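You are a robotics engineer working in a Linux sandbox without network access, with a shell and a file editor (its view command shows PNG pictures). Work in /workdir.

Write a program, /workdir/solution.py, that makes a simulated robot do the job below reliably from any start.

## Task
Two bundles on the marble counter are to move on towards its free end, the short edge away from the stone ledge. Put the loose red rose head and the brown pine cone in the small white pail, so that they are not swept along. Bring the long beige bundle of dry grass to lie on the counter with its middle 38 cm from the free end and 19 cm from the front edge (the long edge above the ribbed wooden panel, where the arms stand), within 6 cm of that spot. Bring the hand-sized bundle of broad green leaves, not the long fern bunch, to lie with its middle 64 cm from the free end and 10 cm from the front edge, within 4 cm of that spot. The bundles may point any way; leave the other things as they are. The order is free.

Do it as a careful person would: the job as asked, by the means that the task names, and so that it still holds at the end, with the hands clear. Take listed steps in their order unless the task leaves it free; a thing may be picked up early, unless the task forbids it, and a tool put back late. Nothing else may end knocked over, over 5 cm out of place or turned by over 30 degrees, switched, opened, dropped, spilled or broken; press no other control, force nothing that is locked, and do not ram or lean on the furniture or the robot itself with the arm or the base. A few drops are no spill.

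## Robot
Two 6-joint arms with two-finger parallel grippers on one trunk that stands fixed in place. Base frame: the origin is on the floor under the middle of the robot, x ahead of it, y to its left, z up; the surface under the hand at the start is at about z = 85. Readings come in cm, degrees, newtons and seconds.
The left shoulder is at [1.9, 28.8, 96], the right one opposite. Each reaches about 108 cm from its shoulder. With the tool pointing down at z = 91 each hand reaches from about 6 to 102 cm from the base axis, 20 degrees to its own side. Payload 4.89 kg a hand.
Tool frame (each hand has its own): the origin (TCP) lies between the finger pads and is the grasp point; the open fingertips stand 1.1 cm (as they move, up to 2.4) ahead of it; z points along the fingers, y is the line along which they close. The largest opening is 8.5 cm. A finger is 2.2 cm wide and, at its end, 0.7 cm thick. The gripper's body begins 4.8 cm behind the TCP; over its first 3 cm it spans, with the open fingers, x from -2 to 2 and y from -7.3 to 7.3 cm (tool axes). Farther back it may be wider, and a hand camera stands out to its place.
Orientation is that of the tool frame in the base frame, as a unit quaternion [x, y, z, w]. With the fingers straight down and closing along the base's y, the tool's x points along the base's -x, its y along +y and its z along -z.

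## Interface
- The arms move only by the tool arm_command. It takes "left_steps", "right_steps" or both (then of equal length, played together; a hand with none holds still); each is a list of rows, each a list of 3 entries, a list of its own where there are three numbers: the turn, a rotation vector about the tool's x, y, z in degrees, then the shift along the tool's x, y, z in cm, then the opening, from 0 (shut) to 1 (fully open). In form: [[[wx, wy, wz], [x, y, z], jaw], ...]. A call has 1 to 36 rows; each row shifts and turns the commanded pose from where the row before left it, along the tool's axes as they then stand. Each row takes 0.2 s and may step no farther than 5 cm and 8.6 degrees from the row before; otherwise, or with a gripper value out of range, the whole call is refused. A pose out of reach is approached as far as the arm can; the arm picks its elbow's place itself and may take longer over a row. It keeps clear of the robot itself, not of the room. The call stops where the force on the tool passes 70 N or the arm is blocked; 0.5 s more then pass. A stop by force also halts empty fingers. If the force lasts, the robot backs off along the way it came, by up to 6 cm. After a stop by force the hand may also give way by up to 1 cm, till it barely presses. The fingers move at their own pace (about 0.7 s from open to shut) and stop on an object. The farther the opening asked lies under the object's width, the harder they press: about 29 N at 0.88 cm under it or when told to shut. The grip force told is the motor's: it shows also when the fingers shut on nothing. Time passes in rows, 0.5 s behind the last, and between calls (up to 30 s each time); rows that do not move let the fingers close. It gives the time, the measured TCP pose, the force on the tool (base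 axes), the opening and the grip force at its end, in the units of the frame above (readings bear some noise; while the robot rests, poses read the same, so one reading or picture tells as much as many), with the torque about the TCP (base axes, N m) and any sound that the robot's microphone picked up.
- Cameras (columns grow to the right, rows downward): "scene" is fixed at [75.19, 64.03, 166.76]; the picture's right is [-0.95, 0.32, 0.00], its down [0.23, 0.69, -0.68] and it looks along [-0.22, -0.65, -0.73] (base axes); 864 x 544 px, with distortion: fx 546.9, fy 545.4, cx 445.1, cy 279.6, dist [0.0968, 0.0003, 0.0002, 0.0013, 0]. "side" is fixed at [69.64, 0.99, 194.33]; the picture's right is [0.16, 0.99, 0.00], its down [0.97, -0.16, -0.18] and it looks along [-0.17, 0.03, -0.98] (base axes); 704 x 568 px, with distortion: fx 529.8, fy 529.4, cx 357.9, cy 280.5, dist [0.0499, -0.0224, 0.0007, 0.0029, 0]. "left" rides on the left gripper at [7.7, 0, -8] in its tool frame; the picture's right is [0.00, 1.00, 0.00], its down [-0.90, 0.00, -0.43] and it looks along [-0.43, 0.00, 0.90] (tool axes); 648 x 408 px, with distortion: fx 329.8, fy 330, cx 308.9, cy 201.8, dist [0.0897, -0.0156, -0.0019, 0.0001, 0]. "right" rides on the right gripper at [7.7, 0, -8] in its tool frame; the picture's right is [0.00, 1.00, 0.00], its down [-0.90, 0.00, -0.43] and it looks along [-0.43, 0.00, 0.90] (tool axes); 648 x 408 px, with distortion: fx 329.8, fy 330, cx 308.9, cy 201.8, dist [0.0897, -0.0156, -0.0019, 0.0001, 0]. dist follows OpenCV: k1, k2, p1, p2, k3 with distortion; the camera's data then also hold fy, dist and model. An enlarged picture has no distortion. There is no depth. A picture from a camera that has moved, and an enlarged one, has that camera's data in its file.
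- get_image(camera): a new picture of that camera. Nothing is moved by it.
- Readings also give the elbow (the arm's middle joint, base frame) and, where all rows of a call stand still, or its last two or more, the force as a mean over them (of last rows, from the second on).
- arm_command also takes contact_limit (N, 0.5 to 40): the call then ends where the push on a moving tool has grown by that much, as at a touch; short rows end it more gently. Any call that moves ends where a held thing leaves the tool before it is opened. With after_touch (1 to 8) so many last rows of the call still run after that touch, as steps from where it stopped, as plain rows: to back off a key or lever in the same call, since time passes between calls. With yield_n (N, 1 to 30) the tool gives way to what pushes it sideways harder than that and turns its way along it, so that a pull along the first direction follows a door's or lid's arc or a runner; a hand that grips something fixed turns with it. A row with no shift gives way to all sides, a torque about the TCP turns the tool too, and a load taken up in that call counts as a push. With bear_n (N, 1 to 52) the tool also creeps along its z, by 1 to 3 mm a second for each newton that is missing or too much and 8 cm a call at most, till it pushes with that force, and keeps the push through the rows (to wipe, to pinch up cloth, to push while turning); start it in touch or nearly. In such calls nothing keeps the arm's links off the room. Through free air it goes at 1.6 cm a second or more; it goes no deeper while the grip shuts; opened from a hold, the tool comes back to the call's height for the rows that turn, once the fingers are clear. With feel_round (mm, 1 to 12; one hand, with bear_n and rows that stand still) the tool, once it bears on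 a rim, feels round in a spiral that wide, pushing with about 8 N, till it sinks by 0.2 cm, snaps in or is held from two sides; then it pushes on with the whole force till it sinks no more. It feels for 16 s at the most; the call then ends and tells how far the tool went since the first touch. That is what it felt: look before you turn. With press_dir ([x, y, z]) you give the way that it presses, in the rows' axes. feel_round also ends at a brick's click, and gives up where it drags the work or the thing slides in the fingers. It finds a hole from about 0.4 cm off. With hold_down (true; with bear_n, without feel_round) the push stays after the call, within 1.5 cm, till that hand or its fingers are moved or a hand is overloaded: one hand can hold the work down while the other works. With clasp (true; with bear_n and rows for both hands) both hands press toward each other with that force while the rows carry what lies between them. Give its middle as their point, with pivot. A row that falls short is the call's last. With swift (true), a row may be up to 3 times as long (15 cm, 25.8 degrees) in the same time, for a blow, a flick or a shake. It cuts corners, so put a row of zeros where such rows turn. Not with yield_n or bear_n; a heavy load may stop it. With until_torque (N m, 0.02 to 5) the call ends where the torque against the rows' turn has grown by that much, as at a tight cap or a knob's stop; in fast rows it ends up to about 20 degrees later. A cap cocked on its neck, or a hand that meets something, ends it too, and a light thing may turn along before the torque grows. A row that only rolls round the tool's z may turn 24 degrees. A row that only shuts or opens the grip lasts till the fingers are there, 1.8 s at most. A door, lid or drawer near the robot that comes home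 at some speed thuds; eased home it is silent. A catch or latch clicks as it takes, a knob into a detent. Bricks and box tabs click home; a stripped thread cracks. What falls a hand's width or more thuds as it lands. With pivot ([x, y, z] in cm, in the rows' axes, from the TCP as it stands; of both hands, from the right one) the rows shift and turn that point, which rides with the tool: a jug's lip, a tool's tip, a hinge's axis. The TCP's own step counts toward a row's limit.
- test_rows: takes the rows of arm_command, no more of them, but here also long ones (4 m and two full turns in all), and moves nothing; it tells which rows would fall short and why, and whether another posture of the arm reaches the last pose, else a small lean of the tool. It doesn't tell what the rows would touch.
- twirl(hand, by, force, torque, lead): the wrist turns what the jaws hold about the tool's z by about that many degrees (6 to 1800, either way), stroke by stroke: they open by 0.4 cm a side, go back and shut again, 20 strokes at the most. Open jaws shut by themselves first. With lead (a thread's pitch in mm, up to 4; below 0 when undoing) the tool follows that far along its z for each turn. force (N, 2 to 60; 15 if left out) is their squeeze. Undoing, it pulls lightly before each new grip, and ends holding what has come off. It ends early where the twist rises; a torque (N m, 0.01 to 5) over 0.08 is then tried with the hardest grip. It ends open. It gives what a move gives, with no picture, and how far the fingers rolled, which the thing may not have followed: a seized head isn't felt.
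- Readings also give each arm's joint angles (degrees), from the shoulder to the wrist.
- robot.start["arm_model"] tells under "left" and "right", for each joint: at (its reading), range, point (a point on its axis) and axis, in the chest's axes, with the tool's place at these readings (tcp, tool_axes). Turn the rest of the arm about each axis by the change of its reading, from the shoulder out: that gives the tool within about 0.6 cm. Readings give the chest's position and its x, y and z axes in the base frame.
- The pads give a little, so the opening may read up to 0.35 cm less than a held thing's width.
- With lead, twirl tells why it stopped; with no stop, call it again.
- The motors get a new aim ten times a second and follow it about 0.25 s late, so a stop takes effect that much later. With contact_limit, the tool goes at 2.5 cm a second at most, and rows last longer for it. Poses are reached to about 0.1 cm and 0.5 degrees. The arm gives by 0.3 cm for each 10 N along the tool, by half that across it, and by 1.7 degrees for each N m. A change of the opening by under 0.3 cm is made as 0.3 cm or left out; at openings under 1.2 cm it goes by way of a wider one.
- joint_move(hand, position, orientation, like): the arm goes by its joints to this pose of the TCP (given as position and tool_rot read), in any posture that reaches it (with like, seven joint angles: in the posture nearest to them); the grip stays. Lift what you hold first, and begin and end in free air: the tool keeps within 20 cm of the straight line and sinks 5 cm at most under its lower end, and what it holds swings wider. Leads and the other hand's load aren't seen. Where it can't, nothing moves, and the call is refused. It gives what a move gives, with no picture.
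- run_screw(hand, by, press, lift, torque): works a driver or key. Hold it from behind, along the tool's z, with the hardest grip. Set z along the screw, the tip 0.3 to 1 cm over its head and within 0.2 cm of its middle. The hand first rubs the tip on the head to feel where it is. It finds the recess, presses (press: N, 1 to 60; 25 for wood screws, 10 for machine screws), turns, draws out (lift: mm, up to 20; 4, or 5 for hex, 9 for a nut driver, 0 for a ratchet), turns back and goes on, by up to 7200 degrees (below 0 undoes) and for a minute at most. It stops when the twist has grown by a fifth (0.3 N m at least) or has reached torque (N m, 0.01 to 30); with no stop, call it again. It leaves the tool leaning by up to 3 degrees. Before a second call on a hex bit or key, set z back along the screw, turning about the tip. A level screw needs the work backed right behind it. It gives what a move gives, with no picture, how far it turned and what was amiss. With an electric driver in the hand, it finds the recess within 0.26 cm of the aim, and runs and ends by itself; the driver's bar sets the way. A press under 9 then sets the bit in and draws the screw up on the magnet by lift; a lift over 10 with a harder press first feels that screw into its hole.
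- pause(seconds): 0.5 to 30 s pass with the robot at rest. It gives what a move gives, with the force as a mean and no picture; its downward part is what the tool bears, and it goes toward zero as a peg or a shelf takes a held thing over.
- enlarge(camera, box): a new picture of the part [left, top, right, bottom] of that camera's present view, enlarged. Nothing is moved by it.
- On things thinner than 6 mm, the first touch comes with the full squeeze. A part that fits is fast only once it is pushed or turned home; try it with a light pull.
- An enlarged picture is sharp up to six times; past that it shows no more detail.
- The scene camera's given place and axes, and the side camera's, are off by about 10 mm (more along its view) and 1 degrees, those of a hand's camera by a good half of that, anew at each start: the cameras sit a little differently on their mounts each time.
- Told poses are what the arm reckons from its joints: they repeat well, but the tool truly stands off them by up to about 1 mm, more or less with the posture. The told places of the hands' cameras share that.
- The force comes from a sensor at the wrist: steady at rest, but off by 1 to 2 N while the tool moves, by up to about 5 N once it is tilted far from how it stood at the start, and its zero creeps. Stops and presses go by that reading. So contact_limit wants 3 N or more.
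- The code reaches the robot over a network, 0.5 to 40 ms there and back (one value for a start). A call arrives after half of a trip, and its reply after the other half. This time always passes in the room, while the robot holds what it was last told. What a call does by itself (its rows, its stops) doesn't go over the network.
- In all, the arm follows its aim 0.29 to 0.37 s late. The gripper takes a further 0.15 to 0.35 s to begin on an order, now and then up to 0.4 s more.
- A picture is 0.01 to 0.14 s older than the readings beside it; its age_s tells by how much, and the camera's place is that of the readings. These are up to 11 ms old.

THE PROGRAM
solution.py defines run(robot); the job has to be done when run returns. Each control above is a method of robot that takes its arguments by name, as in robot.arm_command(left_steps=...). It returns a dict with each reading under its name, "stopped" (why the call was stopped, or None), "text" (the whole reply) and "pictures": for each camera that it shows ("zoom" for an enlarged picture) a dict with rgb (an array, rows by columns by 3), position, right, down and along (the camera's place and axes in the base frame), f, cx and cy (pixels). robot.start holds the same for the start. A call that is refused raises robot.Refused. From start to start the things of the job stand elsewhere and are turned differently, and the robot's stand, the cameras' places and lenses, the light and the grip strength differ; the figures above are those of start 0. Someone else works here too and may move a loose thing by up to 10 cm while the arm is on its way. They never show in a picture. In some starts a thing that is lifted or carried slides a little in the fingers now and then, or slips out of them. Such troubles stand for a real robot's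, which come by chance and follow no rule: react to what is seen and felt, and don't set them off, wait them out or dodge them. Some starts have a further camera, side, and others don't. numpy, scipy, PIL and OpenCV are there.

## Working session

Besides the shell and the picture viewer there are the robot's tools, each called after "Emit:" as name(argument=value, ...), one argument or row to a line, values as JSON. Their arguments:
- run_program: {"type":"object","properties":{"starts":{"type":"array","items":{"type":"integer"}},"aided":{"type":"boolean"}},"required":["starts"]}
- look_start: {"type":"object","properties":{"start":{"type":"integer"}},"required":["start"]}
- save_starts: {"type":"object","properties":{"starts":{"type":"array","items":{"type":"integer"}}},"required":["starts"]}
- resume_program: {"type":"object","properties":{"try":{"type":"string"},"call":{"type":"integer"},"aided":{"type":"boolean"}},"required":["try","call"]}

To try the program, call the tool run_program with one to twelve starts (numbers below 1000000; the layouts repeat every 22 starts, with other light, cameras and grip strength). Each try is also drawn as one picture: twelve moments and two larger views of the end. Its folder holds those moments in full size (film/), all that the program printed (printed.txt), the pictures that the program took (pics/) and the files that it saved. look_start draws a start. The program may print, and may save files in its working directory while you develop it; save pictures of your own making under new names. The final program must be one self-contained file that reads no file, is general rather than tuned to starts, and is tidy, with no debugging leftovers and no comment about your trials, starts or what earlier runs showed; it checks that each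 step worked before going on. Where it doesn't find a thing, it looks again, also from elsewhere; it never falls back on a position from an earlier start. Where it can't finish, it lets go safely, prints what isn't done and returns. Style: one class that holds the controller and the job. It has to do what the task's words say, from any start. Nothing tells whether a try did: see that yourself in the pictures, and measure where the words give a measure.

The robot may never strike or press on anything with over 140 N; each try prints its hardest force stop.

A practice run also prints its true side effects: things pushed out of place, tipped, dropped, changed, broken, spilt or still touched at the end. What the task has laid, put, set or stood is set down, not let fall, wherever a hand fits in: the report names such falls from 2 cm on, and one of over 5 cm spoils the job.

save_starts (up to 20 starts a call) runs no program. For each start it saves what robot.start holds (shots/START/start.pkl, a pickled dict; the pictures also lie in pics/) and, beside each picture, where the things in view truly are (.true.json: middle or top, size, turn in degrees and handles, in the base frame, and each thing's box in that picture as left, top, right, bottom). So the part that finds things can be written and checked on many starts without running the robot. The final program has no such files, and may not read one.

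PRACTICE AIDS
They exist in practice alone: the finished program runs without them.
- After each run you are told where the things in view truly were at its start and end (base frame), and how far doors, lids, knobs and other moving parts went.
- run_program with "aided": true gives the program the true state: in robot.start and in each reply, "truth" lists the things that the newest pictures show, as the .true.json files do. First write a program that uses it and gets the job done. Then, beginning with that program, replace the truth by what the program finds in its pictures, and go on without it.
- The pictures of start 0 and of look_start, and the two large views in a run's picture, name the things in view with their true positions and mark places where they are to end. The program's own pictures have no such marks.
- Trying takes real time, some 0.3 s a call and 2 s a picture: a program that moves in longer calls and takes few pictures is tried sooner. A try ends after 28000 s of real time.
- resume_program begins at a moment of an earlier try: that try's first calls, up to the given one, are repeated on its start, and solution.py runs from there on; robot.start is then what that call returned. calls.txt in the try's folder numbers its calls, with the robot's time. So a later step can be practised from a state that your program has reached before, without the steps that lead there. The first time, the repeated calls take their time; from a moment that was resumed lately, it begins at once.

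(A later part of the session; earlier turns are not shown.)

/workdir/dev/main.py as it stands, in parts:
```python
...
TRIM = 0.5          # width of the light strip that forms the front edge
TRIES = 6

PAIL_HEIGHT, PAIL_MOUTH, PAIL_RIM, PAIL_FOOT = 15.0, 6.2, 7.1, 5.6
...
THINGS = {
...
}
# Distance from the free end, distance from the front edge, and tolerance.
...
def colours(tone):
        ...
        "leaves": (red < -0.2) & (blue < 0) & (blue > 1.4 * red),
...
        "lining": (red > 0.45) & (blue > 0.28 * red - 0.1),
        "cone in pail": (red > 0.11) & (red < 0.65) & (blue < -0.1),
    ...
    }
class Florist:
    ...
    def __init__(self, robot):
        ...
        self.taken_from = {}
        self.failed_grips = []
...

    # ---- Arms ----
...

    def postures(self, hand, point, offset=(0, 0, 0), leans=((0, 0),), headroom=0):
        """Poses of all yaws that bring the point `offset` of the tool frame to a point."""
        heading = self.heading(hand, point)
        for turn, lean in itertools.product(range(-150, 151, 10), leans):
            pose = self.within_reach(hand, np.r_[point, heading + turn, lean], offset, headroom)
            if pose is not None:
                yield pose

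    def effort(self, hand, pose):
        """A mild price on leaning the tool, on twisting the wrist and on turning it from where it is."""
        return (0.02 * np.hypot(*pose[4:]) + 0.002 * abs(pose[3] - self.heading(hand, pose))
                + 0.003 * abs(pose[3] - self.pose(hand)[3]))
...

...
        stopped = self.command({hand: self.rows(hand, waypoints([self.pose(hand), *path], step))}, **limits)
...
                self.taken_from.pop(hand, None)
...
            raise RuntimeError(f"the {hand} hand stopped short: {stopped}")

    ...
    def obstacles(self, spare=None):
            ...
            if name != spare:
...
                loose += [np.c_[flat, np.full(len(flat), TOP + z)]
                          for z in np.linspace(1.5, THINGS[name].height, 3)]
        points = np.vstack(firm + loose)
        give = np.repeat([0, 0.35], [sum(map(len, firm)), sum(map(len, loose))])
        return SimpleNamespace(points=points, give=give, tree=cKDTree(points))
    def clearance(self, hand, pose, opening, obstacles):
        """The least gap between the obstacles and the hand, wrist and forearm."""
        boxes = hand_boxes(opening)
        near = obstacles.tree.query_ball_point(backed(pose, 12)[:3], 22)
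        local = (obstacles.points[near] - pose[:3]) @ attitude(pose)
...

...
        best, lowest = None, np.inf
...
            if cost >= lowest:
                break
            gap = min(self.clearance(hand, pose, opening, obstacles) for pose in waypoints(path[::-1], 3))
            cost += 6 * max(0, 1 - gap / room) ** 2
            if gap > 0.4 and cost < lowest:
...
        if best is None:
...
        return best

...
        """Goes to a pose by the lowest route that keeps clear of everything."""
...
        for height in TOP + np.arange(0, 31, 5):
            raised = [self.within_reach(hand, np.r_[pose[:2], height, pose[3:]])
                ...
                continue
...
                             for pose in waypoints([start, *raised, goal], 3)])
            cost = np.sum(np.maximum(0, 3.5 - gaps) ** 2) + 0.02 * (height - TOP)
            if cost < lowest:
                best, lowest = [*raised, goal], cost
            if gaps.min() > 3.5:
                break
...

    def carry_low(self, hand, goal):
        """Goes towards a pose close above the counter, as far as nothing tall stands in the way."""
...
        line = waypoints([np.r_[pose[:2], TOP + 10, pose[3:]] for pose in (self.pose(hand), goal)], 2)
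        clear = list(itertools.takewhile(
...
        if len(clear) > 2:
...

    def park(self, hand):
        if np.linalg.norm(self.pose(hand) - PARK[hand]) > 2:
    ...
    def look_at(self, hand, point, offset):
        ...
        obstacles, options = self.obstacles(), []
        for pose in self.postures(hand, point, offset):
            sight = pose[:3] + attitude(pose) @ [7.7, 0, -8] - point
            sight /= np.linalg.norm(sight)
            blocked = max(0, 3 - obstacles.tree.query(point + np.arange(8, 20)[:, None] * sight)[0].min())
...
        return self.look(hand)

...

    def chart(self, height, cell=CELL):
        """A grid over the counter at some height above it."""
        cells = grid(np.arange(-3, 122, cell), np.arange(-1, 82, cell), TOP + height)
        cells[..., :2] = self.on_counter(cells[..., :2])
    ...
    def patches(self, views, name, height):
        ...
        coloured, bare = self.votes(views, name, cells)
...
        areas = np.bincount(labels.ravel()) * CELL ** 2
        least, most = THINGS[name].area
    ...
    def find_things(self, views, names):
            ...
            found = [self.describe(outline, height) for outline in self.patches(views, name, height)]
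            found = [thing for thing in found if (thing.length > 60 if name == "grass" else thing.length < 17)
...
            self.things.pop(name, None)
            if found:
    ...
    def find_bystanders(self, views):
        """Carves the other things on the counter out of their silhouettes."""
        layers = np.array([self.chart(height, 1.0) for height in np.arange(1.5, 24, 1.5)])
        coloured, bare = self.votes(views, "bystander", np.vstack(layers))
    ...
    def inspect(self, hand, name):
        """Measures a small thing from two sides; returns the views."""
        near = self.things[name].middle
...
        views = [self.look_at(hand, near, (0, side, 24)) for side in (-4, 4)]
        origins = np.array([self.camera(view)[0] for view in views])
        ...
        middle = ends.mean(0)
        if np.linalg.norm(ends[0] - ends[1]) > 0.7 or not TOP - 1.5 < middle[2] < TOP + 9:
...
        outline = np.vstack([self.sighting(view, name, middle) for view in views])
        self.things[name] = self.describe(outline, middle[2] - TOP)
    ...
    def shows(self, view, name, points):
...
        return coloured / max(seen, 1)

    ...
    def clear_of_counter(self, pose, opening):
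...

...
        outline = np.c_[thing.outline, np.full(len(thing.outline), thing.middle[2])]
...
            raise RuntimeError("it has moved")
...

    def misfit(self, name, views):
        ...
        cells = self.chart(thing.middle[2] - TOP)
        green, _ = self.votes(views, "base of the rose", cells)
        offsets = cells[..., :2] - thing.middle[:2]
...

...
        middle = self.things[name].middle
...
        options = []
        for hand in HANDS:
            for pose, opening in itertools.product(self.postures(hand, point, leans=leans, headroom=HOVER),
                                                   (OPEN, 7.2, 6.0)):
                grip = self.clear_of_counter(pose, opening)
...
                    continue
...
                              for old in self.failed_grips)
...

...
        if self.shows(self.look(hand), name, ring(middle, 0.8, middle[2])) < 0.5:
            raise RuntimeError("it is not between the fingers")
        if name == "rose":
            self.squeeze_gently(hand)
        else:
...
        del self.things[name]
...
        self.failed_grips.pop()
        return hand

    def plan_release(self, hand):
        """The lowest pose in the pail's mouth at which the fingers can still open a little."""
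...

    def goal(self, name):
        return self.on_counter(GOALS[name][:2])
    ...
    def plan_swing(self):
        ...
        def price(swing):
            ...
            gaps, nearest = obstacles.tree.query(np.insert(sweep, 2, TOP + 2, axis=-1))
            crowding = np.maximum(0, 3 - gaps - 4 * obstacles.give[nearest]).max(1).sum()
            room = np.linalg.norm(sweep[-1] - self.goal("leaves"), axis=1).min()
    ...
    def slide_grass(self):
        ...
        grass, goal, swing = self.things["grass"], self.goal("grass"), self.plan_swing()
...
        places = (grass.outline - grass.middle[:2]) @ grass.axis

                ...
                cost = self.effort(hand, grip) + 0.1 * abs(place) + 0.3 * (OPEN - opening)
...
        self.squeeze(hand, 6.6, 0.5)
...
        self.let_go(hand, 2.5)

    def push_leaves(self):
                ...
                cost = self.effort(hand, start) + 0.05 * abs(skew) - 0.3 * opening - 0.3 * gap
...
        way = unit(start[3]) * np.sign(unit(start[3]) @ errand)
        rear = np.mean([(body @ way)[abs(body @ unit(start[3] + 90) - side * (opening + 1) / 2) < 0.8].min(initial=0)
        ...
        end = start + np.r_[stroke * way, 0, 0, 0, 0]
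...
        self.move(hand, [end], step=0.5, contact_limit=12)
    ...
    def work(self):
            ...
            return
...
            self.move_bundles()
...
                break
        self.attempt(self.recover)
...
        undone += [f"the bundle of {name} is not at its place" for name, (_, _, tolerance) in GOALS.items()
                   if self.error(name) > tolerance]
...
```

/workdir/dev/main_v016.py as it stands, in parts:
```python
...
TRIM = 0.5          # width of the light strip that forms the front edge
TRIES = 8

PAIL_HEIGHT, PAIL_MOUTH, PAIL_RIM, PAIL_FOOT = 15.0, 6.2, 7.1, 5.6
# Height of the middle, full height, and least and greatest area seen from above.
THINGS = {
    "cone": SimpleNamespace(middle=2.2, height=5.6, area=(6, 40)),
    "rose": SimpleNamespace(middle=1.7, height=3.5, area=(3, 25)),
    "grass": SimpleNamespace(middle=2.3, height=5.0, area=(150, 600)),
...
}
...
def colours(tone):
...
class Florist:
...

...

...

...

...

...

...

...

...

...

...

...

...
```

View /workdir/dev/t.png

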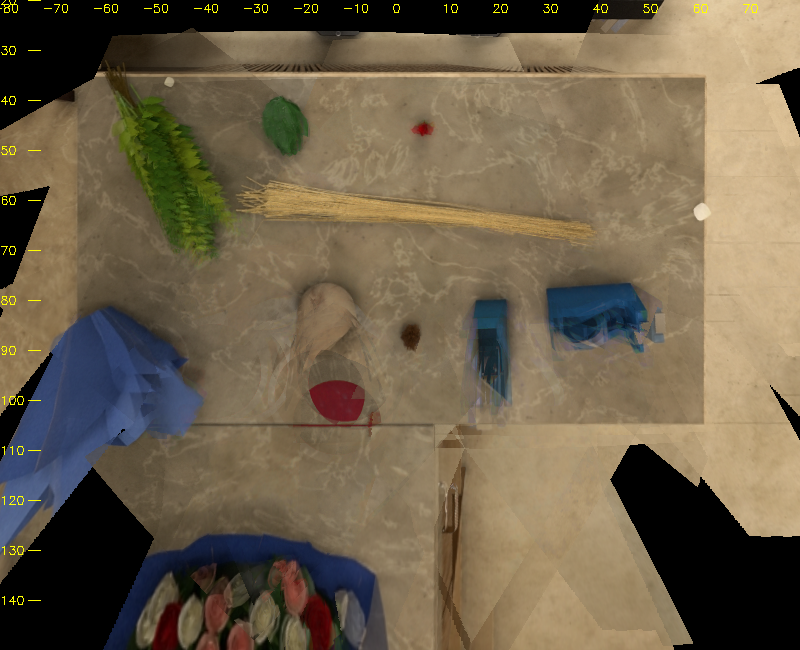

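```bash
cd /workdir && cp dev/main.py dev/main_v016.py && python3 - <<'EOF'
p='dev/main.py'
s=open(p).read()
def rep(old,new,n=1):
    global s
    assert s.count(old)==n,(old,s.count(old))
    s=s.replace(old,new)
rep('TRIES = 8\n','TRIES = 6\n')
rep('''# Height of the middle, full height, and least and greatest area seen from above.
THINGS = {
    "cone": SimpleNamespace(middle=2.2, height=5.6, area=(6, 40)),
    "rose": SimpleNamespace(middle=1.7, height=3.5, area=(3, 25)),
    "grass": SimpleNamespace(middle=2.3, height=5.0, area=(150, 600)),
    "leaves": SimpleNamespace(middle=1.7, height=3.5, area=(40, 130)),
}''','''# Height of the middle, full height, least and greatest area seen from above, and how many
# cells deep the gaps in its colour may be.
THINGS = {
    "cone": SimpleNamespace(middle=2.2, height=5.6, area=(6, 45), gaps=2),
    "rose": SimpleNamespace(middle=1.7, height=3.5, area=(3, 25), gaps=3),
    "grass": SimpleNamespace(middle=2.3, height=5.0, area=(150, 600), gaps=1),
    "leaves": SimpleNamespace(middle=1.7, height=3.5, area=(40, 130), gaps=1),
}''')
rep('''        "calyx": (red < -0.05) & (blue < -0.1),
''','''        "base of the cone": (red > 0.04) & (red < 0.3) & (blue < 0.15) & (light < -0.35),
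        "base of the rose": (red < -0.05) & (blue < -0.1),
''')
rep('self.votes(views, "calyx", cells)','self.votes(views, "base of the rose", cells)')
rep('''        self.failed_grips = []
''','''        self.failed_grips = []
        self.false_leads = []
''')
rep('''    def move(self, hand, path, step=4.5, **limits):
        """Follows a path and insists on reaching its end."""
        stopped = self.command({hand: self.rows(hand, waypoints([self.pose(hand), *path], step))}, **limits)
        if stopped and "left the tool" in stopped:
            self.taken_from.pop(hand, None)
            raise RuntimeError("it slipped out of the fingers")
        if np.linalg.norm(self.pose(hand)[:3] - path[-1][:3]) > 1.0:
''','''    def move(self, hand, path, step=4.5, within=1.0, **limits):
        """Follows a path and insists on reaching its end with what the hand holds."""
        width = self.state[hand + "_grip_width"]
        stopped = self.command({hand: self.rows(hand, waypoints([self.pose(hand), *path], step))}, **limits)
        closed_in = hand in self.taken_from and width - self.state[hand + "_grip_width"] > 0.5
        if closed_in or "left the tool" in (stopped or ""):
            if self.grip_force(hand) < 3:
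                self.taken_from.pop(hand, None)
            raise RuntimeError("it slipped in the fingers")
        if np.linalg.norm(self.pose(hand)[:3] - path[-1][:3]) > within:
''')
rep('''                flat = np.unique(thing.outline.round(), axis=0)
''','''                flat = thing.outline[::9]
''')
rep('give = np.repeat([0, 0.8], ','give = np.repeat([0, 0.35], ')
rep('3 - gaps - 2 * obstacles.give[nearest]','3 - gaps - 4 * obstacles.give[nearest]')
rep('''    def choose(self, hand, options, obstacles, room=2.0):
        """The cheapest of (cost, path, opening) options, with a price on tight ones."""
        best, lowest = None, np.inf
        for cost, path, opening in sorted(options, key=lambda option: option[0]):
''','''    def choose(self, options, obstacles, room=2.0):
        """The cheapest of (cost, hand, path, opening) options, with a price on tight ones."""
        best, lowest = None, np.inf
        for cost, hand, path, opening in sorted(options, key=lambda option: option[0]):
''')
rep('''                best, lowest = (path[-1], opening), cost
        if best is None:
            raise RuntimeError(f"there is no room for the {hand} hand")
''','''                best, lowest = SimpleNamespace(hand=hand, pose=path[-1], opening=opening), cost
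        if best is None:
            raise RuntimeError("there is no room for a hand")
''')
rep('''        start, goal, obstacles = self.pose(hand), np.array(goal, float), self.obstacles(spare)
        best, lowest = [goal], np.inf
''','''        start, goal, obstacles = self.pose(hand), np.array(goal, float), self.obstacles()
        best, lowest, opening = [goal], np.inf, self.state[hand + "_grip_width"]
''')
rep('def travel(self, hand, goal, step=4.5, spare=None):','def travel(self, hand, goal, step=4.5):')
rep('''            gaps = np.array([self.clearance(hand, pose, self.jaw[hand], obstacles)
''','''            gaps = np.array([self.clearance(hand, pose, opening, obstacles)
''')
rep('''        obstacles = self.obstacles()
        line = waypoints([np.r_[pose[:2], TOP + 10, pose[3:]] for pose in (self.pose(hand), goal)], 2)
        clear = list(itertools.takewhile(
            lambda pose: self.stretch(hand, pose) < 0.98 and self.clearance(hand, pose, self.jaw[hand], obstacles) > 3,
            line))
        if len(clear) > 2:
            self.travel(hand, clear[-1], step=2.5)
''','''        obstacles, opening = self.obstacles(), self.state[hand + "_grip_width"]
        line = waypoints([np.r_[pose[:2], TOP + 10, pose[3:]] for pose in (self.pose(hand), goal)], 2)
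        clear = list(itertools.takewhile(
            lambda pose: self.stretch(hand, pose) < 0.98 and self.clearance(hand, pose, opening, obstacles) > 2.5, line))
        if len(clear) > 2:
            self.move(hand, [clear[0], clear[-1]], step=3.5)
''')
rep('''            options.append((20 * (1 - sight[2]) + blocked + self.effort(hand, pose), [pose], self.jaw[hand]))
        self.travel(hand, self.choose(hand, options, obstacles, room=4)[0])
''','''            options.append((20 * (1 - sight[2]) + blocked + self.effort(hand, pose), hand, [pose], OPEN))
        self.travel(hand, self.choose(options, obstacles, room=4).pose)
''')
rep('np.arange(-1, 72, cell)','np.arange(-1, 82, cell)')
rep('def chart(self, height, cell=CELL, length=110):','def chart(self, height, cell=CELL):')
rep('np.arange(-3, length, cell)','np.arange(-3, 122, cell)')
rep('self.chart(height, 1.0, 122)','self.chart(height, 1.0)')
rep('''        mask = ndimage.binary_fill_holes(ndimage.binary_closing(coloured > np.maximum(0.5, 1.2 * bare)))
        labels, _ = ndimage.label(ndimage.binary_opening(mask, iterations=2))
''','''        mask = ndimage.binary_closing(coloured > np.maximum(0.5, 1.2 * bare), iterations=THINGS[name].gaps)
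        labels, _ = ndimage.label(ndimage.binary_opening(ndimage.binary_fill_holes(mask), iterations=2))
''')
rep('''            found = [thing for thing in found if (thing.length > 60 if name == "grass" else thing.length < 17)]
''','''            found = [thing for thing in found if (thing.length > 60 if name == "grass" else thing.length < 17)
                     and sum(np.linalg.norm(thing.middle - lead) < 2 for lead in self.false_leads) < 2]
''')
rep('''        near = self.things[name].middle
        views = [''','''        near = self.things[name].middle
        self.false_leads.append(near)
        views = [''')
rep('''not TOP < middle[2] < TOP + 9:
            raise RuntimeError("it moved while it was measured")
''','''not TOP - 1.5 < middle[2] < TOP + 9:
            raise RuntimeError("the two views of it disagree")
        self.false_leads.pop()
        middle[2] = max(middle[2], TOP + 1.4)
''')
rep('''        """The share of the visible ones among these points that has the thing's colour."""
        coloured, seen = (self.sample(view, mask, points[None]).sum()
                          for mask in (view.free & view.colours[name], view.free))
''','''        """The share of the visible ones among these points that has one of the thing's colours."""
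        its = view.colours[name] | view.colours.get("base of the " + name, False)
        coloured, seen = (self.sample(view, mask, points[None]).sum() for mask in (view.free & its, view.free))
''')
rep('''        """The pose, raised so that the fingers pass just over the counter as they close."""
        widths = np.linspace(3, opening, 4)
        lowest = min((corners(hand_boxes(width)) @ attitude(pose)[2]).min() for width in widths)
        return np.r_[pose[:2], max(pose[2], TOP + 0.25 - lowest), pose[3:]]

    def approach(self, hand, name, pose, opening):
        """Hovers over a pose, sees that the thing still lies as it did, and goes down gently."""
        self.set_jaw(hand, opening)
        self.travel(hand, backed(pose))
        thing = self.things[name]
        outline = np.c_[thing.outline, np.full(len(thing.outline), thing.middle[2])]
        if self.shows(self.look(hand), name, outline) < 0.65:
            raise RuntimeError("it has moved")
        self.move(hand, [pose], step=0.5, contact_limit=4)
''','''        """The pose, drawn back so that the fingers pass just over the counter as they close."""
        up = attitude(pose)[2]
        lowest = min((hand_boxes(width) * up).min(1).sum(1).min() for width in np.linspace(3, opening, 4))
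        return backed(pose, max(0, (pose[2] + lowest - TOP - 0.25) / up[2]))

    def approach(self, name, plan, within=1.0):
        """Hovers over a planned pose, sees that the thing still lies as it did, and goes down gently."""
        hand, thing = self.take_turn(plan.hand), self.things[name]
        self.set_jaw(hand, plan.opening)
        self.travel(hand, backed(plan.pose))
        outline = np.c_[thing.outline, np.full(len(thing.outline), thing.middle[2])]
        if self.shows(self.look(hand), name, outline) < 0.62:
            raise RuntimeError("it has moved")
        self.move(hand, [plan.pose], step=0.5, within=within, contact_limit=4)
''')
a=s.index('    def take_hold(self, hand, name):'); b=s.index('    def goal(self, name):')
s=s[:a]+'''    def plan_grip(self, name, misfit, usual):
        """The best way for either hand to close round a small thing."""
        middle = self.things[name].middle
        point = np.r_[middle[:2], middle[2] if middle[2] > TOP + 3.6 else TOP + 1.8]
        leans = [(0, 0)] + [size * unit(way) for size in (14, 28, 42) for way in range(0, 360, 45)]
        options = []
        for hand in HANDS:
            for pose, opening in itertools.product(self.postures(hand, point, leans=leans, headroom=HOVER),
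                                                   (OPEN, 7.2, 6.0)):
                grip = self.clear_of_counter(pose, opening)
                shortfall = np.linalg.norm(grip[:3] - point)
                if shortfall > 1.6 or np.hypot(*grip[4:]) > 60:
                    continue
                repeats = sum(np.linalg.norm(old[:2] - grip[:2]) < 2 and abs(wrap(2 * (old[3] - grip[3]))) < 40
                              for old in self.failed_grips)
                cost = (self.effort(hand, grip) + misfit(attitude(grip)[:2, 1]) + 2 * shortfall
                        + 0.3 * (OPEN - opening) + repeats + 2 * (hand != usual))
                options.append((cost, hand, [backed(grip) + [0, 0, 8, 0, 0, 0], backed(grip), grip], opening))
        return self.choose(options, self.obstacles(name))

    def take_hold(self, name):
        """Grips a small thing and lifts it a little; returns the hand that holds it."""
        usual = self.take_turn(self.handiest(self.things[name].middle, self.pail))
        plan = self.plan_grip(name, self.misfit(name, self.inspect(usual, name)), usual)
        hand, middle = plan.hand, self.things[name].middle
        self.failed_grips.append(plan.pose)
        self.approach(name, plan, within=0.4)
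        if self.shows(self.look(hand), name, ring(middle, 0.8, middle[2])) < 0.5:
            raise RuntimeError("it is not between the fingers")
        if name == "rose":
            self.squeeze_gently(hand)
        else:
            self.squeeze(hand, 4.6, 2.2)
        self.taken_from[hand] = plan.pose
        del self.things[name]
        self.move(hand, [backed(plan.pose)], step=1.2)
        self.failed_grips.pop()
        return hand

    def plan_release(self, hand):
        """The lowest pose in the pail's mouth at which the fingers can still open a little."""
        opening, options = self.state[hand + "_grip_width"] + SLACK, []
        for depth in np.arange(-1, 5, 0.5):
            for pose in self.postures(hand, self.pail - [0, 0, depth], headroom=HOVER):
                options.append((self.effort(hand, pose) - 0.3 * depth, hand, [backed(pose), pose], opening))
        return self.choose(options, self.obstacles(), room=1.2).pose

    def put_in_pail(self, hand):
        release = self.plan_release(hand)
        self.carry_low(hand, release)
        for _ in range(4):
            aim = self.pail
            self.travel(hand, backed(release, 10), step=3.5)
            if not (self.find_pail([self.look(hand)]) or self.find_pail([self.look_at(hand, aim, (0, 0, 22))])):
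                break
            if np.linalg.norm(self.pail - aim) < 0.8:
                release[:3] += self.pail - aim
                self.move(hand, [backed(release), release], step=0.5, contact_limit=4)
                self.let_go(hand, SLACK)
                self.set_jaw(hand, OPEN)
                return
            release = self.plan_release(hand)
        raise RuntimeError("the pail is no longer where it was seen")

    def stow(self, name):
        """Takes a small thing from the counter and puts it in the pail."""
        if name not in self.things or self.pail is None:
            raise RuntimeError("it or the pail has not been found")
        self.put_in_pail(self.take_hold(name))

'''+s[b:]
rep('''                options.append((cost, [backed(grip), grip], opening))
        grip, opening = self.choose(hand, options, self.obstacles("grass"))
        self.approach(hand, "grass", grip, opening)
        self.squeeze(hand, 6.6, 0.5)
        self.move(hand, [grip + [0, 0, 0.2, 0, 0, 0], carried(grip)], step=0.5, contact_limit=15)
''','''                options.append((cost, hand, [backed(grip), grip], opening))
        plan = self.choose(options, self.obstacles("grass"))
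        self.approach("grass", plan)
        self.squeeze(hand, 6.6, 0.5)
        self.move(hand, [plan.pose + [0, 0, 0.2, 0, 0, 0], carried(plan.pose)], step=0.5, contact_limit=15)
''')
rep('''        hand = self.take_turn(self.handiest(grass.middle, goal))
''','''        hand = self.handiest(grass.middle, goal)
''')
rep('''                options.append((cost, [backed(start), start], opening))
        start, opening = self.choose(hand, options, self.obstacles("leaves"))
''','''                options.append((cost, hand, [backed(start), start], opening))
        plan = self.choose(options, self.obstacles("leaves"))
        start, opening = plan.pose, plan.opening
''')
rep('self.approach(hand, "leaves", start, opening)','self.approach("leaves", plan)')
rep('''        undone = [f"the {name} is not in the pail" for name in ("cone", "rose") if not self.fill_pail(name)]
        self.move_bundles()
        self.attempt(self.recover)
''','''        outside = ["cone", "rose"]
        for _ in range(2):
            outside = [name for name in outside if not self.fill_pail(name)]
            self.move_bundles()
            self.false_leads.clear()
            if not outside:
                break
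        self.attempt(self.recover)
        undone = [f"the {name} is not in the pail" for name in outside]
''')
open(p,'w').write(s)

p='dev/tail.py'
s=open(p).read()
rep("L.say(name,'->',np.round(r[0],1).tolist(),r[1],'gap',round(job.clearance(a[0],r[0],r[1],a[2]),1)","L.say(name,'->',r.hand,np.round(r.pose,1).tolist(),round(r.opening,1),'gap',round(job.clearance(r.hand,r.pose,r.opening,a[1]),1)")
open(p,'w').write(s)
EOF
cat > dev/fmap.py <<'EOF'
import sys; sys.path.insert(0,'dev')
from off import *
from multiprocessing import Pool
import os
def setup(run):
    V,s,look=load(f'runs/{run}/views.pkl'); s.mount,s.edges=pickle.load(open(f'runs/{run}/cal.pkl','rb'))
    views=[look(w) for w in V[:10]]; s.find_pail(views); s.find_things(views,THINGS); s.find_bystanders(views); s.things.pop('cone'); return s
S={}
def one(a):
    run,x,y=a
    if run not in S: S[run]=setup(run)
    s=S[run]; s.things.pop('rose',None); O=s.obstacles()
    low=O.points[O.points[:,2]<TOP+2]
    if np.linalg.norm(low[:,:2]-[x,y],axis=1).min()<1.7 or np.linalg.norm(s.pail[:2]-[x,y])<7.3: return '#'
    s.things['rose']=SimpleNamespace(middle=np.array([x,y,86.7]),outline=np.zeros((9,2)))
    try: p=s.plan_grip('rose',lambda w:0,s.handiest(s.things['rose'].middle,s.pail))
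    except RuntimeError: return '!'
    s.state=dict(s.state); s.state[p.hand+'_grip_width']=4.0
    try: s.plan_release(p.hand); return p.hand[0] if np.hypot(*p.pose[4:])<30 else p.hand[0].upper()
    except RuntimeError: return 'x'
if __name__=='__main__':
  print(os.cpu_count())
  for run in sys.argv[1:]:
    s=setup(run); print(run,s.pail); t=time.time()
    xs=np.arange(-14,26,3)+s.pail[0]; ys=np.arange(-21,22,3)+s.pail[1]
    with Pool() as P: R=P.map(one,[(run,x,y) for x in xs for y in ys])
    for x,row in zip(xs,np.reshape(R,(len(xs),-1))): print(f'{x:6.1f}',' '.join(row))
    print(round(time.time()-t))
EOF
OMP_NUM_THREADS=1 timeout 560 python3 dev/fmap.py 016_start124
```

```text
2
016_start124 [ 82.35 -14.98 100.  ]
```

```bash
cd /workdir && pkill -f fmap.py; python3 - <<'EOF'
p='dev/main.py'
s=open(p).read()
def rep(old,new,n=1):
    global s
    assert s.count(old)==n,(old,s.count(old))
    s=s.replace(old,new)
rep('''            gap = min(self.clearance(hand, pose, opening, obstacles) for pose in waypoints(path[::-1], 3))
            cost += 6 * max(0, 1 - gap / room) ** 2
            if gap > 0.4 and cost < lowest:
                best, lowest = SimpleNamespace(hand=hand, pose=path[-1], opening=opening), cost
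''','''            total = cost
            for pose in waypoints(path[::-1], 3):
                gap = self.clearance(hand, pose, opening, obstacles)
                total = max(total, cost + 6 * max(0, 1 - gap / room) ** 2 if gap > 0.4 else np.inf)
                if total >= lowest:
                    break
            else:
                best, lowest = SimpleNamespace(hand=hand, pose=path[-1], opening=opening), total
''')
open(p,'w').write(s)
EOF
cat > dev/prof.py <<'EOF'
import sys; sys.path.insert(0,'dev')
from fmap import *
import cProfile,pstats
one(('016_start124',60,20))
for xy in ((70,0),(90,-15),(104,-4)):
    t=time.time(); print(one(('016_start124',*xy)),time.time()-t)
cProfile.run("one(('016_start124',90,-15))",'dev/p.out'); pstats.Stats('dev/p.out').sort_stats('cumtime').print_stats(14)
EOF
OMP_NUM_THREADS=1 timeout 500 python3 dev/prof.py | cut -c1-150
```

```text
r 2.0036442279815674
! 4.360051393508911
! 5.157625913619995
Wed Dec 30 07:51:24 2026    dev/p.out

         5448955 function calls in 6.181 seconds

   Ordered by: cumulative time
   List reduced from 134 to 14 due to restriction <14>

   ncalls  tottime  percall  cumtime  percall filename:lineno(function)
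        1    0.000    0.000    6.181    6.181 {built-in method builtins.exec}
        1    0.000    0.000    6.180    6.180 <string>:1(<module>)
        1    0.001    0.001    6.180    6.180 /workdir/dev/fmap.py:9(one)
        1    0.027    0.027    6.177    6.177 /workdir/dev/main.py:685(plan_grip)
     1366    0.003    0.000    3.630    0.003 /workdir/dev/main.py:196(postures)
     1550    0.155    0.000    3.600    0.002 /workdir/dev/main.py:186(within_reach)
    21635    0.216    0.000    2.796    0.000 /workdir/dev/main.py:166(joints)
    20102    0.054    0.000    2.709    0.000 /workdir/dev/main.py:175(stretch)
    56053    0.401    0.000    1.712    0.000 /workdir/dev/main.py:64(attitude)
        1    0.014    0.014    1.454    1.454 /workdir/dev/main.py:321(choose)
     1533    0.347    0.000    1.333    0.001 /workdir/dev/main.py:312(clearance)
   113639    0.189    0.000    1.060    0.000 /workdir/dev/main.py:48(rotation)
```

```bash
cd /workdir && cat > dev/r1.py <<'EOF'
import sys; sys.path.insert(0,'dev')
from fmap import *
s=setup('016_start124'); print(s.arms)
m=s.robot.start['arm_model']['left']
for k in m: print(k,np.round(m[k],2).tolist())
for lean in (0,20,30,40,50,60,70,80):
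    for z in (87.6,94.6):
        r=max(x for x in np.arange(60,130,0.5) if s.stretch('left',np.array([x,28.8,z,0,lean,0]))<0.98)
        r2=max(x for x in np.arange(60,130,0.5) if s.stretch('left',np.array([x,28.8,z,0,lean,0]))<0.998)
        print(lean,z,r,r2,end=' | ')
    print()
O=s.obstacles()
for hand in HANDS:
    P=list(s.postures(hand,np.array([104,-4,86.8]),headroom=7)); print(hand,len(P))
    for p in P[::3]:
        g=s.clear_of_counter(p,8.5); print(np.round(g,1),round(np.linalg.norm(g[:3]-[104,-4,86.8]),1),round(s.clearance(hand,g,8.5,O),1),np.round(s.joints(hand,g)).tolist())
EOF
python3 dev/r1.py
```

```text
{'left': namespace(base=array([ 6.02, 42.01, 95.99]), side=np.float64(-13.40332637761245), upper=np.float64(42.497821834293404), fore=np.float64(39.1993499837377), link=np.float64(9.997554041301427), tool=np.float64(24.203423158911125)), 'right': namespace(base=array([  6.  , -41.99,  95.99]), side=np.float64(13.39938828817791), upper=np.float64(42.49629050372085), fore=np.float64(39.20380496324814), link=np.float64(9.996997968911408), tool=np.float64(24.199218541365205))}
at [17.29, -4.3, 0.0, 79.32, 75.1, 89.93, 17.34]
range [[-170.0, 170.0], [-95.0, 112.0], [0.0, 0.0], [2.0, 164.0], [-66.0, 273.0], [-170.0, 170.0], [-175.0, 175.0]]
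point [[6.0, 42.0, 0.0], [1.9, 28.82, 0.0], [1.9, 28.82, 0.0], [2.75, 42.28, 42.38], [38.91, 31.03, 52.51], [35.14, 18.9, 52.51], [44.69, 15.91, 42.52]]
axis [[0.0, 0.0, -1.0], [0.3, 0.95, 0.0], [0.0, 0.0, 0.0], [0.3, 0.95, 0.0], [-0.3, -0.95, 0.0], [0.95, -0.3, 0.0], [-0.0, 0.0, 1.0]]Traceback (most recent call last):
  File "/workdir/dev/r1.py", line 5, in <module>
    for k in m: print(k,np.round(m[k],2).tolist())
                        ~~~~~~~~^^^^^^^^
    return _wrapfunc(a, 'round', decimals=decimals, out=out)
    return _wrapit(obj, method, *args, **kwds)
    result = getattr(arr, method)(*args, **kwds)
numpy._core._exceptions._UFuncOutputCastingError: Cannot cast ufunc 'multiply' output from dtype('float64') to dtype('bool') with casting rule 'same_kind'
```

```bash
cd /workdir && sed -i '/^for k in m/d' dev/r1.py && python3 dev/r1.py | cut -c1-200
```

```text
{'left': namespace(base=array([ 6.02, 42.01, 95.99]), side=np.float64(-13.40332637761245), upper=np.float64(42.497821834293404), fore=np.float64(39.1993499837377), link=np.float64(9.997554041301427), 
0 87.6 94.5 96.0 | 0 94.6 92.5 94.0 | 
20 87.6 103.0 104.5 | 20 94.6 101.5 103.0 | 
30 87.6 106.5 107.5 | 30 94.6 105.5 107.0 | 
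40 87.6 109.0 110.5 | 40 94.6 108.5 110.0 | 
50 87.6 111.0 112.5 | 50 94.6 110.5 112.0 | 
60 87.6 111.5 113.0 | 60 94.6 112.0 113.5 | 
70 87.6 111.5 113.0 | 70 94.6 112.0 113.5 | 
80 87.6 110.0 111.5 | 80 94.6 111.0 112.5 | 
left 0
right 31
[ 101.9   -4.5   88.7 -136.1   46.6   11.5] 2.9 -5.2 [[84.0, -9.0, 105.0], [78.0, -10.0, 98.0], [81.0, -23.0, 98.0]]
[ 100.7   -4.8   89.8 -106.1   46.6   11.5] 4.5 -5.9 [[83.0, -9.0, 106.0], [77.0, -11.0, 99.0], [80.0, -24.0, 99.0]]
[100.6  -4.8  90.  -76.1  46.6  11.5] 4.7 -5.7 [[83.0, -9.0, 106.0], [77.0, -11.0, 99.0], [80.0, -24.0, 99.0]]
[100.7  -4.8  89.8 -46.1  46.6  11.5] 4.5 -5.9 [[83.0, -9.0, 106.0], [77.0, -11.0, 99.0], [80.0, -24.0, 99.0]]
[101.9  -4.5  88.7 -16.1  46.6  11.5] 2.9 -5.2 [[84.0, -9.0, 105.0], [78.0, -10.0, 98.0], [81.0, -23.0, 98.0]]
[103.1  -4.2  87.6  13.9  46.6  11.5] 1.2 -5.4 [[86.0, -9.0, 104.0], [79.0, -10.0, 96.0], [82.0, -23.0, 96.0]]
[101.9  -4.5  88.7  43.9  46.6  11.5] 2.9 -5.2 [[84.0, -9.0, 105.0], [78.0, -10.0, 98.0], [81.0, -23.0, 98.0]]
[100.7  -4.8  89.8  73.9  46.6  11.5] 4.5 -5.9 [[83.0, -9.0, 106.0], [77.0, -11.0, 99.0], [80.0, -24.0, 99.0]]
[100.6  -4.8  90.  103.9  46.6  11.5] 4.7 -5.7 [[83.0, -9.0, 106.0], [77.0, -11.0, 99.0], [80.0, -24.0, 99.0]]
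[100.7  -4.8  89.8 133.9  46.6  11.5] 4.5 -5.9 [[83.0, -9.0, 106.0], [77.0, -11.0, 99.0], [80.0, -24.0, 99.0]]
[101.9  -4.5  88.7 163.9  46.6  11.5] 2.9 -5.2 [[84.0, -9.0, 105.0], [78.0, -10.0, 98.0], [81.0, -23.0, 98.0]]
```

```bash
cd /workdir && python3 - <<'EOF'
p='dev/main.py'
s=open(p).read()
def rep(old,new,n=1):
    global s
    assert s.count(old)==n,(old,s.count(old))
    s=s.replace(old,new)
rep('''    def postures(self, hand, point, offset=(0, 0, 0), leans=((0, 0),), headroom=0):
        """Poses of all yaws that bring the point `offset` of the tool frame to a point."""
        heading = self.heading(hand, point)
        for turn, lean in itertools.product(range(-150, 151, 10), leans):
            pose = self.within_reach(hand, np.r_[point, heading + turn, lean], offset, headroom)
            if pose is not None:
                yield pose
''','''    def postures(self, hand, point, lean=(0, 0)):
        """Poses of all yaws at a point, with room to rise from there."""
        pose = self.within_reach(hand, np.r_[point, self.heading(hand, point), lean], headroom=HOVER)
        return [] if pose is None else [pose + [0, 0, 0, turn, 0, 0] for turn in TURNS]
''')
rep('TRIES = 6\n','TURNS = range(-150, 151, 10)    # yaws of the tool against the way that its arm points\nTRIES = 6\n')
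rep('''        for pose in self.postures(hand, point, offset):
            sight =''','''        for turn in TURNS:
            pose = self.within_reach(hand, np.r_[point, self.heading(hand, point) + turn, 0, 0], offset)
            if pose is None:
                continue
            sight =''')
rep('''        for hand in HANDS:
            for pose, opening in itertools.product(self.postures(hand, point, leans=leans, headroom=HOVER),
                                                   (OPEN, 7.2, 6.0)):
''','''        for hand, lean in itertools.product(HANDS, leans):
            for pose, opening in itertools.product(self.postures(hand, point, lean), (OPEN, 7.2, 6.0)):
''')
rep('self.postures(hand, self.pail - [0, 0, depth], headroom=HOVER)','self.postures(hand, self.pail - [0, 0, depth])')
rep('''        return 0.02''' if False else '''        return (0.02 * np.hypot(*pose[4:])''','''        return (0.02 * np.hypot(*pose[4:])''')
open(p,'w').write(s)
EOF
OMP_NUM_THREADS=1 timeout 500 python3 dev/prof.py | cut -c1-150 | head -24
```

```text
r 1.7428321838378906
! 2.2716219425201416
! 0.34902167320251465
Wed Dec 30 07:53:23 2026    dev/p.out

         1839257 function calls in 2.899 seconds

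   Ordered by: cumulative time
   List reduced from 134 to 14 due to restriction <14>

   ncalls  tottime  percall  cumtime  percall filename:lineno(function)
        1    0.000    0.000    2.899    2.899 {built-in method builtins.exec}
        1    0.000    0.000    2.898    2.898 <string>:1(<module>)
        1    0.001    0.001    2.898    2.898 /workdir/dev/fmap.py:9(one)
        1    0.030    0.030    2.896    2.896 /workdir/dev/main.py:686(plan_grip)
        1    0.016    0.016    1.586    1.586 /workdir/dev/main.py:319(choose)
     1533    0.382    0.000    1.453    0.001 /workdir/dev/main.py:310(clearance)
     4092    0.018    0.000    0.734    0.000 /workdir/dev/main.py:658(clear_of_counter)
    20113    0.159    0.000    0.664    0.000 /workdir/dev/main.py:65(attitude)
     1533    0.030    0.000    0.622    0.000 /workdir/dev/main.py:180(links)
     3665    0.045    0.000    0.554    0.000 /workdir/dev/main.py:167(joints)
     8691    0.032    0.000    0.486    0.000 /workdir/dev/main.py:70(backed)
    41759    0.073    0.000    0.415    0.000 /workdir/dev/main.py:49(rotation)
     2132    0.007    0.000    0.319    0.000 /workdir/dev/main.py:176(stretch)
```

```bash
cd /workdir && OMP_NUM_THREADS=1 timeout 570 python3 dev/fmap.py 016_start124 016_start131
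```

```text
2
016_start124 [ 82.35 -14.98 100.  ]
  68.4 # r r r r r r r r r r r r r r
  71.4 # r r r r r r r r r r r r r r
  74.4 r r r r r r l l r r r r r r r
  77.4 r r r r r L # # # R r r r r r
  80.4 r r r r r # # # # # r r r r r
  83.4 r r r r R # # # # # R r r r r
  86.4 r r r r r # # # # # l r r r r
  89.4 r r r r r R ! # ! ! L r r r r
  92.4 r r r r r r R ! ! ! L r r r l
  95.4 r r r r r r R ! ! ! L l l l l
  98.4 r r r r r r r ! ! ! ! L L L l
 101.4 r r r r r r ! ! ! ! ! ! ! L L
 104.4 ! r ! ! ! ! ! ! ! ! ! ! ! ! !
 107.4 ! ! ! ! ! ! ! ! ! ! ! ! ! ! !
147
016_start131 [ 90.35  -0.65 100.  ]
  76.3 r r r r r r r r l l l l l l l
  79.3 r r r r r r r r l l l l l # #
  82.3 r r r r r r R R L l l l # # #
  85.3 r r r r r L # # # l l l # # #
  88.3 r r r r r # # # # # ! ! # # #
  91.3 r r r r r # # # # # ! ! # # #
  94.3 r r r r r # # # # # ! l # # #
  97.3 r r r r ! ! ! # ! ! ! ! ! # #
 100.3 r R r ! ! ! ! ! ! ! ! l ! # !
 103.3 ! ! ! ! ! ! ! ! ! ! ! ! ! ! l
 106.3 ! ! ! ! ! ! ! ! ! ! ! ! ! ! !
 109.3 ! ! ! ! ! ! ! ! ! ! ! ! ! ! !
 112.3 ! ! ! ! ! ! ! ! ! ! ! ! ! ! !
 115.3 ! ! ! ! ! ! ! ! ! ! ! ! ! ! !
108
```

```bash
cd /workdir && python3 - <<'EOF'
p='dev/main.py'
s=open(p).read()
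def rep(old,new,n=1):
    global s
    assert s.count(old)==n,(old,s.count(old))
    s=s.replace(old,new)
a=s.index('    def carry_low(self'); b=s.index('    def park(self')
s=s[:a]+s[b:]
rep('''        """The least gap between the obstacles and the hand, wrist and forearm."""
        boxes = hand_boxes(opening)
''','''        """The least gap between the obstacles and the hand, what it holds, the wrist and the forearm."""
        boxes = np.vstack([hand_boxes(opening), LOAD]) if hand in self.taken_from else hand_boxes(opening)
''')
rep('TRIES = 6\n','''LOAD = [[[-2.8, -2.0, -3.0], [2.8, 2.0, 2.7]]]     # box round a held thing, in the tool frame
TRIES = 6
''')
rep('SimpleNamespace(hand=hand, pose=path[-1], opening=opening)','SimpleNamespace(hand=hand, path=path, pose=path[-1], opening=opening)')
rep('def travel(self, hand, goal, step=4.5):','def travel(self, hand, goal, step=4.5, room=3.5):')
rep('np.maximum(0, 3.5 - gaps)','np.maximum(0, room - gaps)')
rep('if gaps.min() > 3.5:','if gaps.min() > room:')
rep('''    def put_in_pail(self, hand):
        release = self.plan_release(hand)
        self.carry_low(hand, release)
        for _ in range(4):
            aim = self.pail
            self.travel(hand, backed(release, 10), step=3.5)
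''','''    def carry_low(self, hand, release):
        """Keeps close to the counter as far as the pail's near side, where a thing cannot drop out of reach."""
        start, options = self.pose(hand), []
        start[2] = max(start[2], TOP + 10)
        for side, radius, detour in itertools.product((0, -25, 25), (12, 14, 17), (0, 4, 8, 12)):
            beside = np.r_[self.pail[:2] + radius * unit(180 + side), TOP + 10, release[3:]]
            midway = (start + beside) / 2
            midway[:2] += detour * unit(bearing(midway[:2] - self.pail[:2]))
            if max(self.stretch(hand, pose) for pose in (start, midway, beside)) < 0.99:
                options.append((0.02 * abs(side) + 0.3 * radius + 0.1 * detour, hand, [start, midway, beside],
                                self.state[hand + "_grip_width"]))
        try:
            plan = self.choose(options, self.obstacles(), room=2.5)
        except RuntimeError:
            return
        self.move(hand, plan.path, step=3.5)

    def put_in_pail(self, hand):
        release = self.plan_release(hand)
        self.carry_low(hand, release)
        for _ in range(4):
            aim = self.pail
            self.travel(hand, backed(release, 10), step=3.5, room=2)
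''')
open(p,'w').write(s)
EOF
cat > dev/bench.py <<'EOF'

TRIES=12
def HOOK(job,L):
    rng=np.random.default_rng(int(abs(L.start['left_position'][0])*1000+abs(L.start['left_position'][1])*37))
    left={'cone':3,'rose':3}; stow=job.stow; carry=job.carry_low; cur={}
    N={'cone':'pine cone','rose':'rose head'}
    def stow2(name):
        cur['n']=name
        if cur.pop('dropped',None):
            t=L.truth[N[name]]['centre']; print(f"   {name} lies at pail+{np.round(np.subtract(t,[*job.pail[:2],85]),1).tolist()}")
        return stow(name)
    stow2.__name__='stow'
    def carry2(hand,release):
        carry(hand,release); n=cur['n']
        if left[n]:
            left[n]-=1; p=job.pose(hand); p[2]=rng.uniform(97,106); job.move(hand,[p],step=3.5)
            job.taken_from.pop(hand); job.set_jaw(hand,job.state[hand+'_grip_width']+1.5); cur['dropped']=1
            raise RuntimeError(f'drop {p[2]-85:.0f}')
    job.stow=stow2; job.carry_low=carry2; job.move_bundles=lambda:None
    job.work()
EOF
cat dev/main.py dev/tail.py dev/bench.py > solution.py; python3 -c "import ast;ast.parse(open('solution.py').read())"
```

```text
(no output)
```

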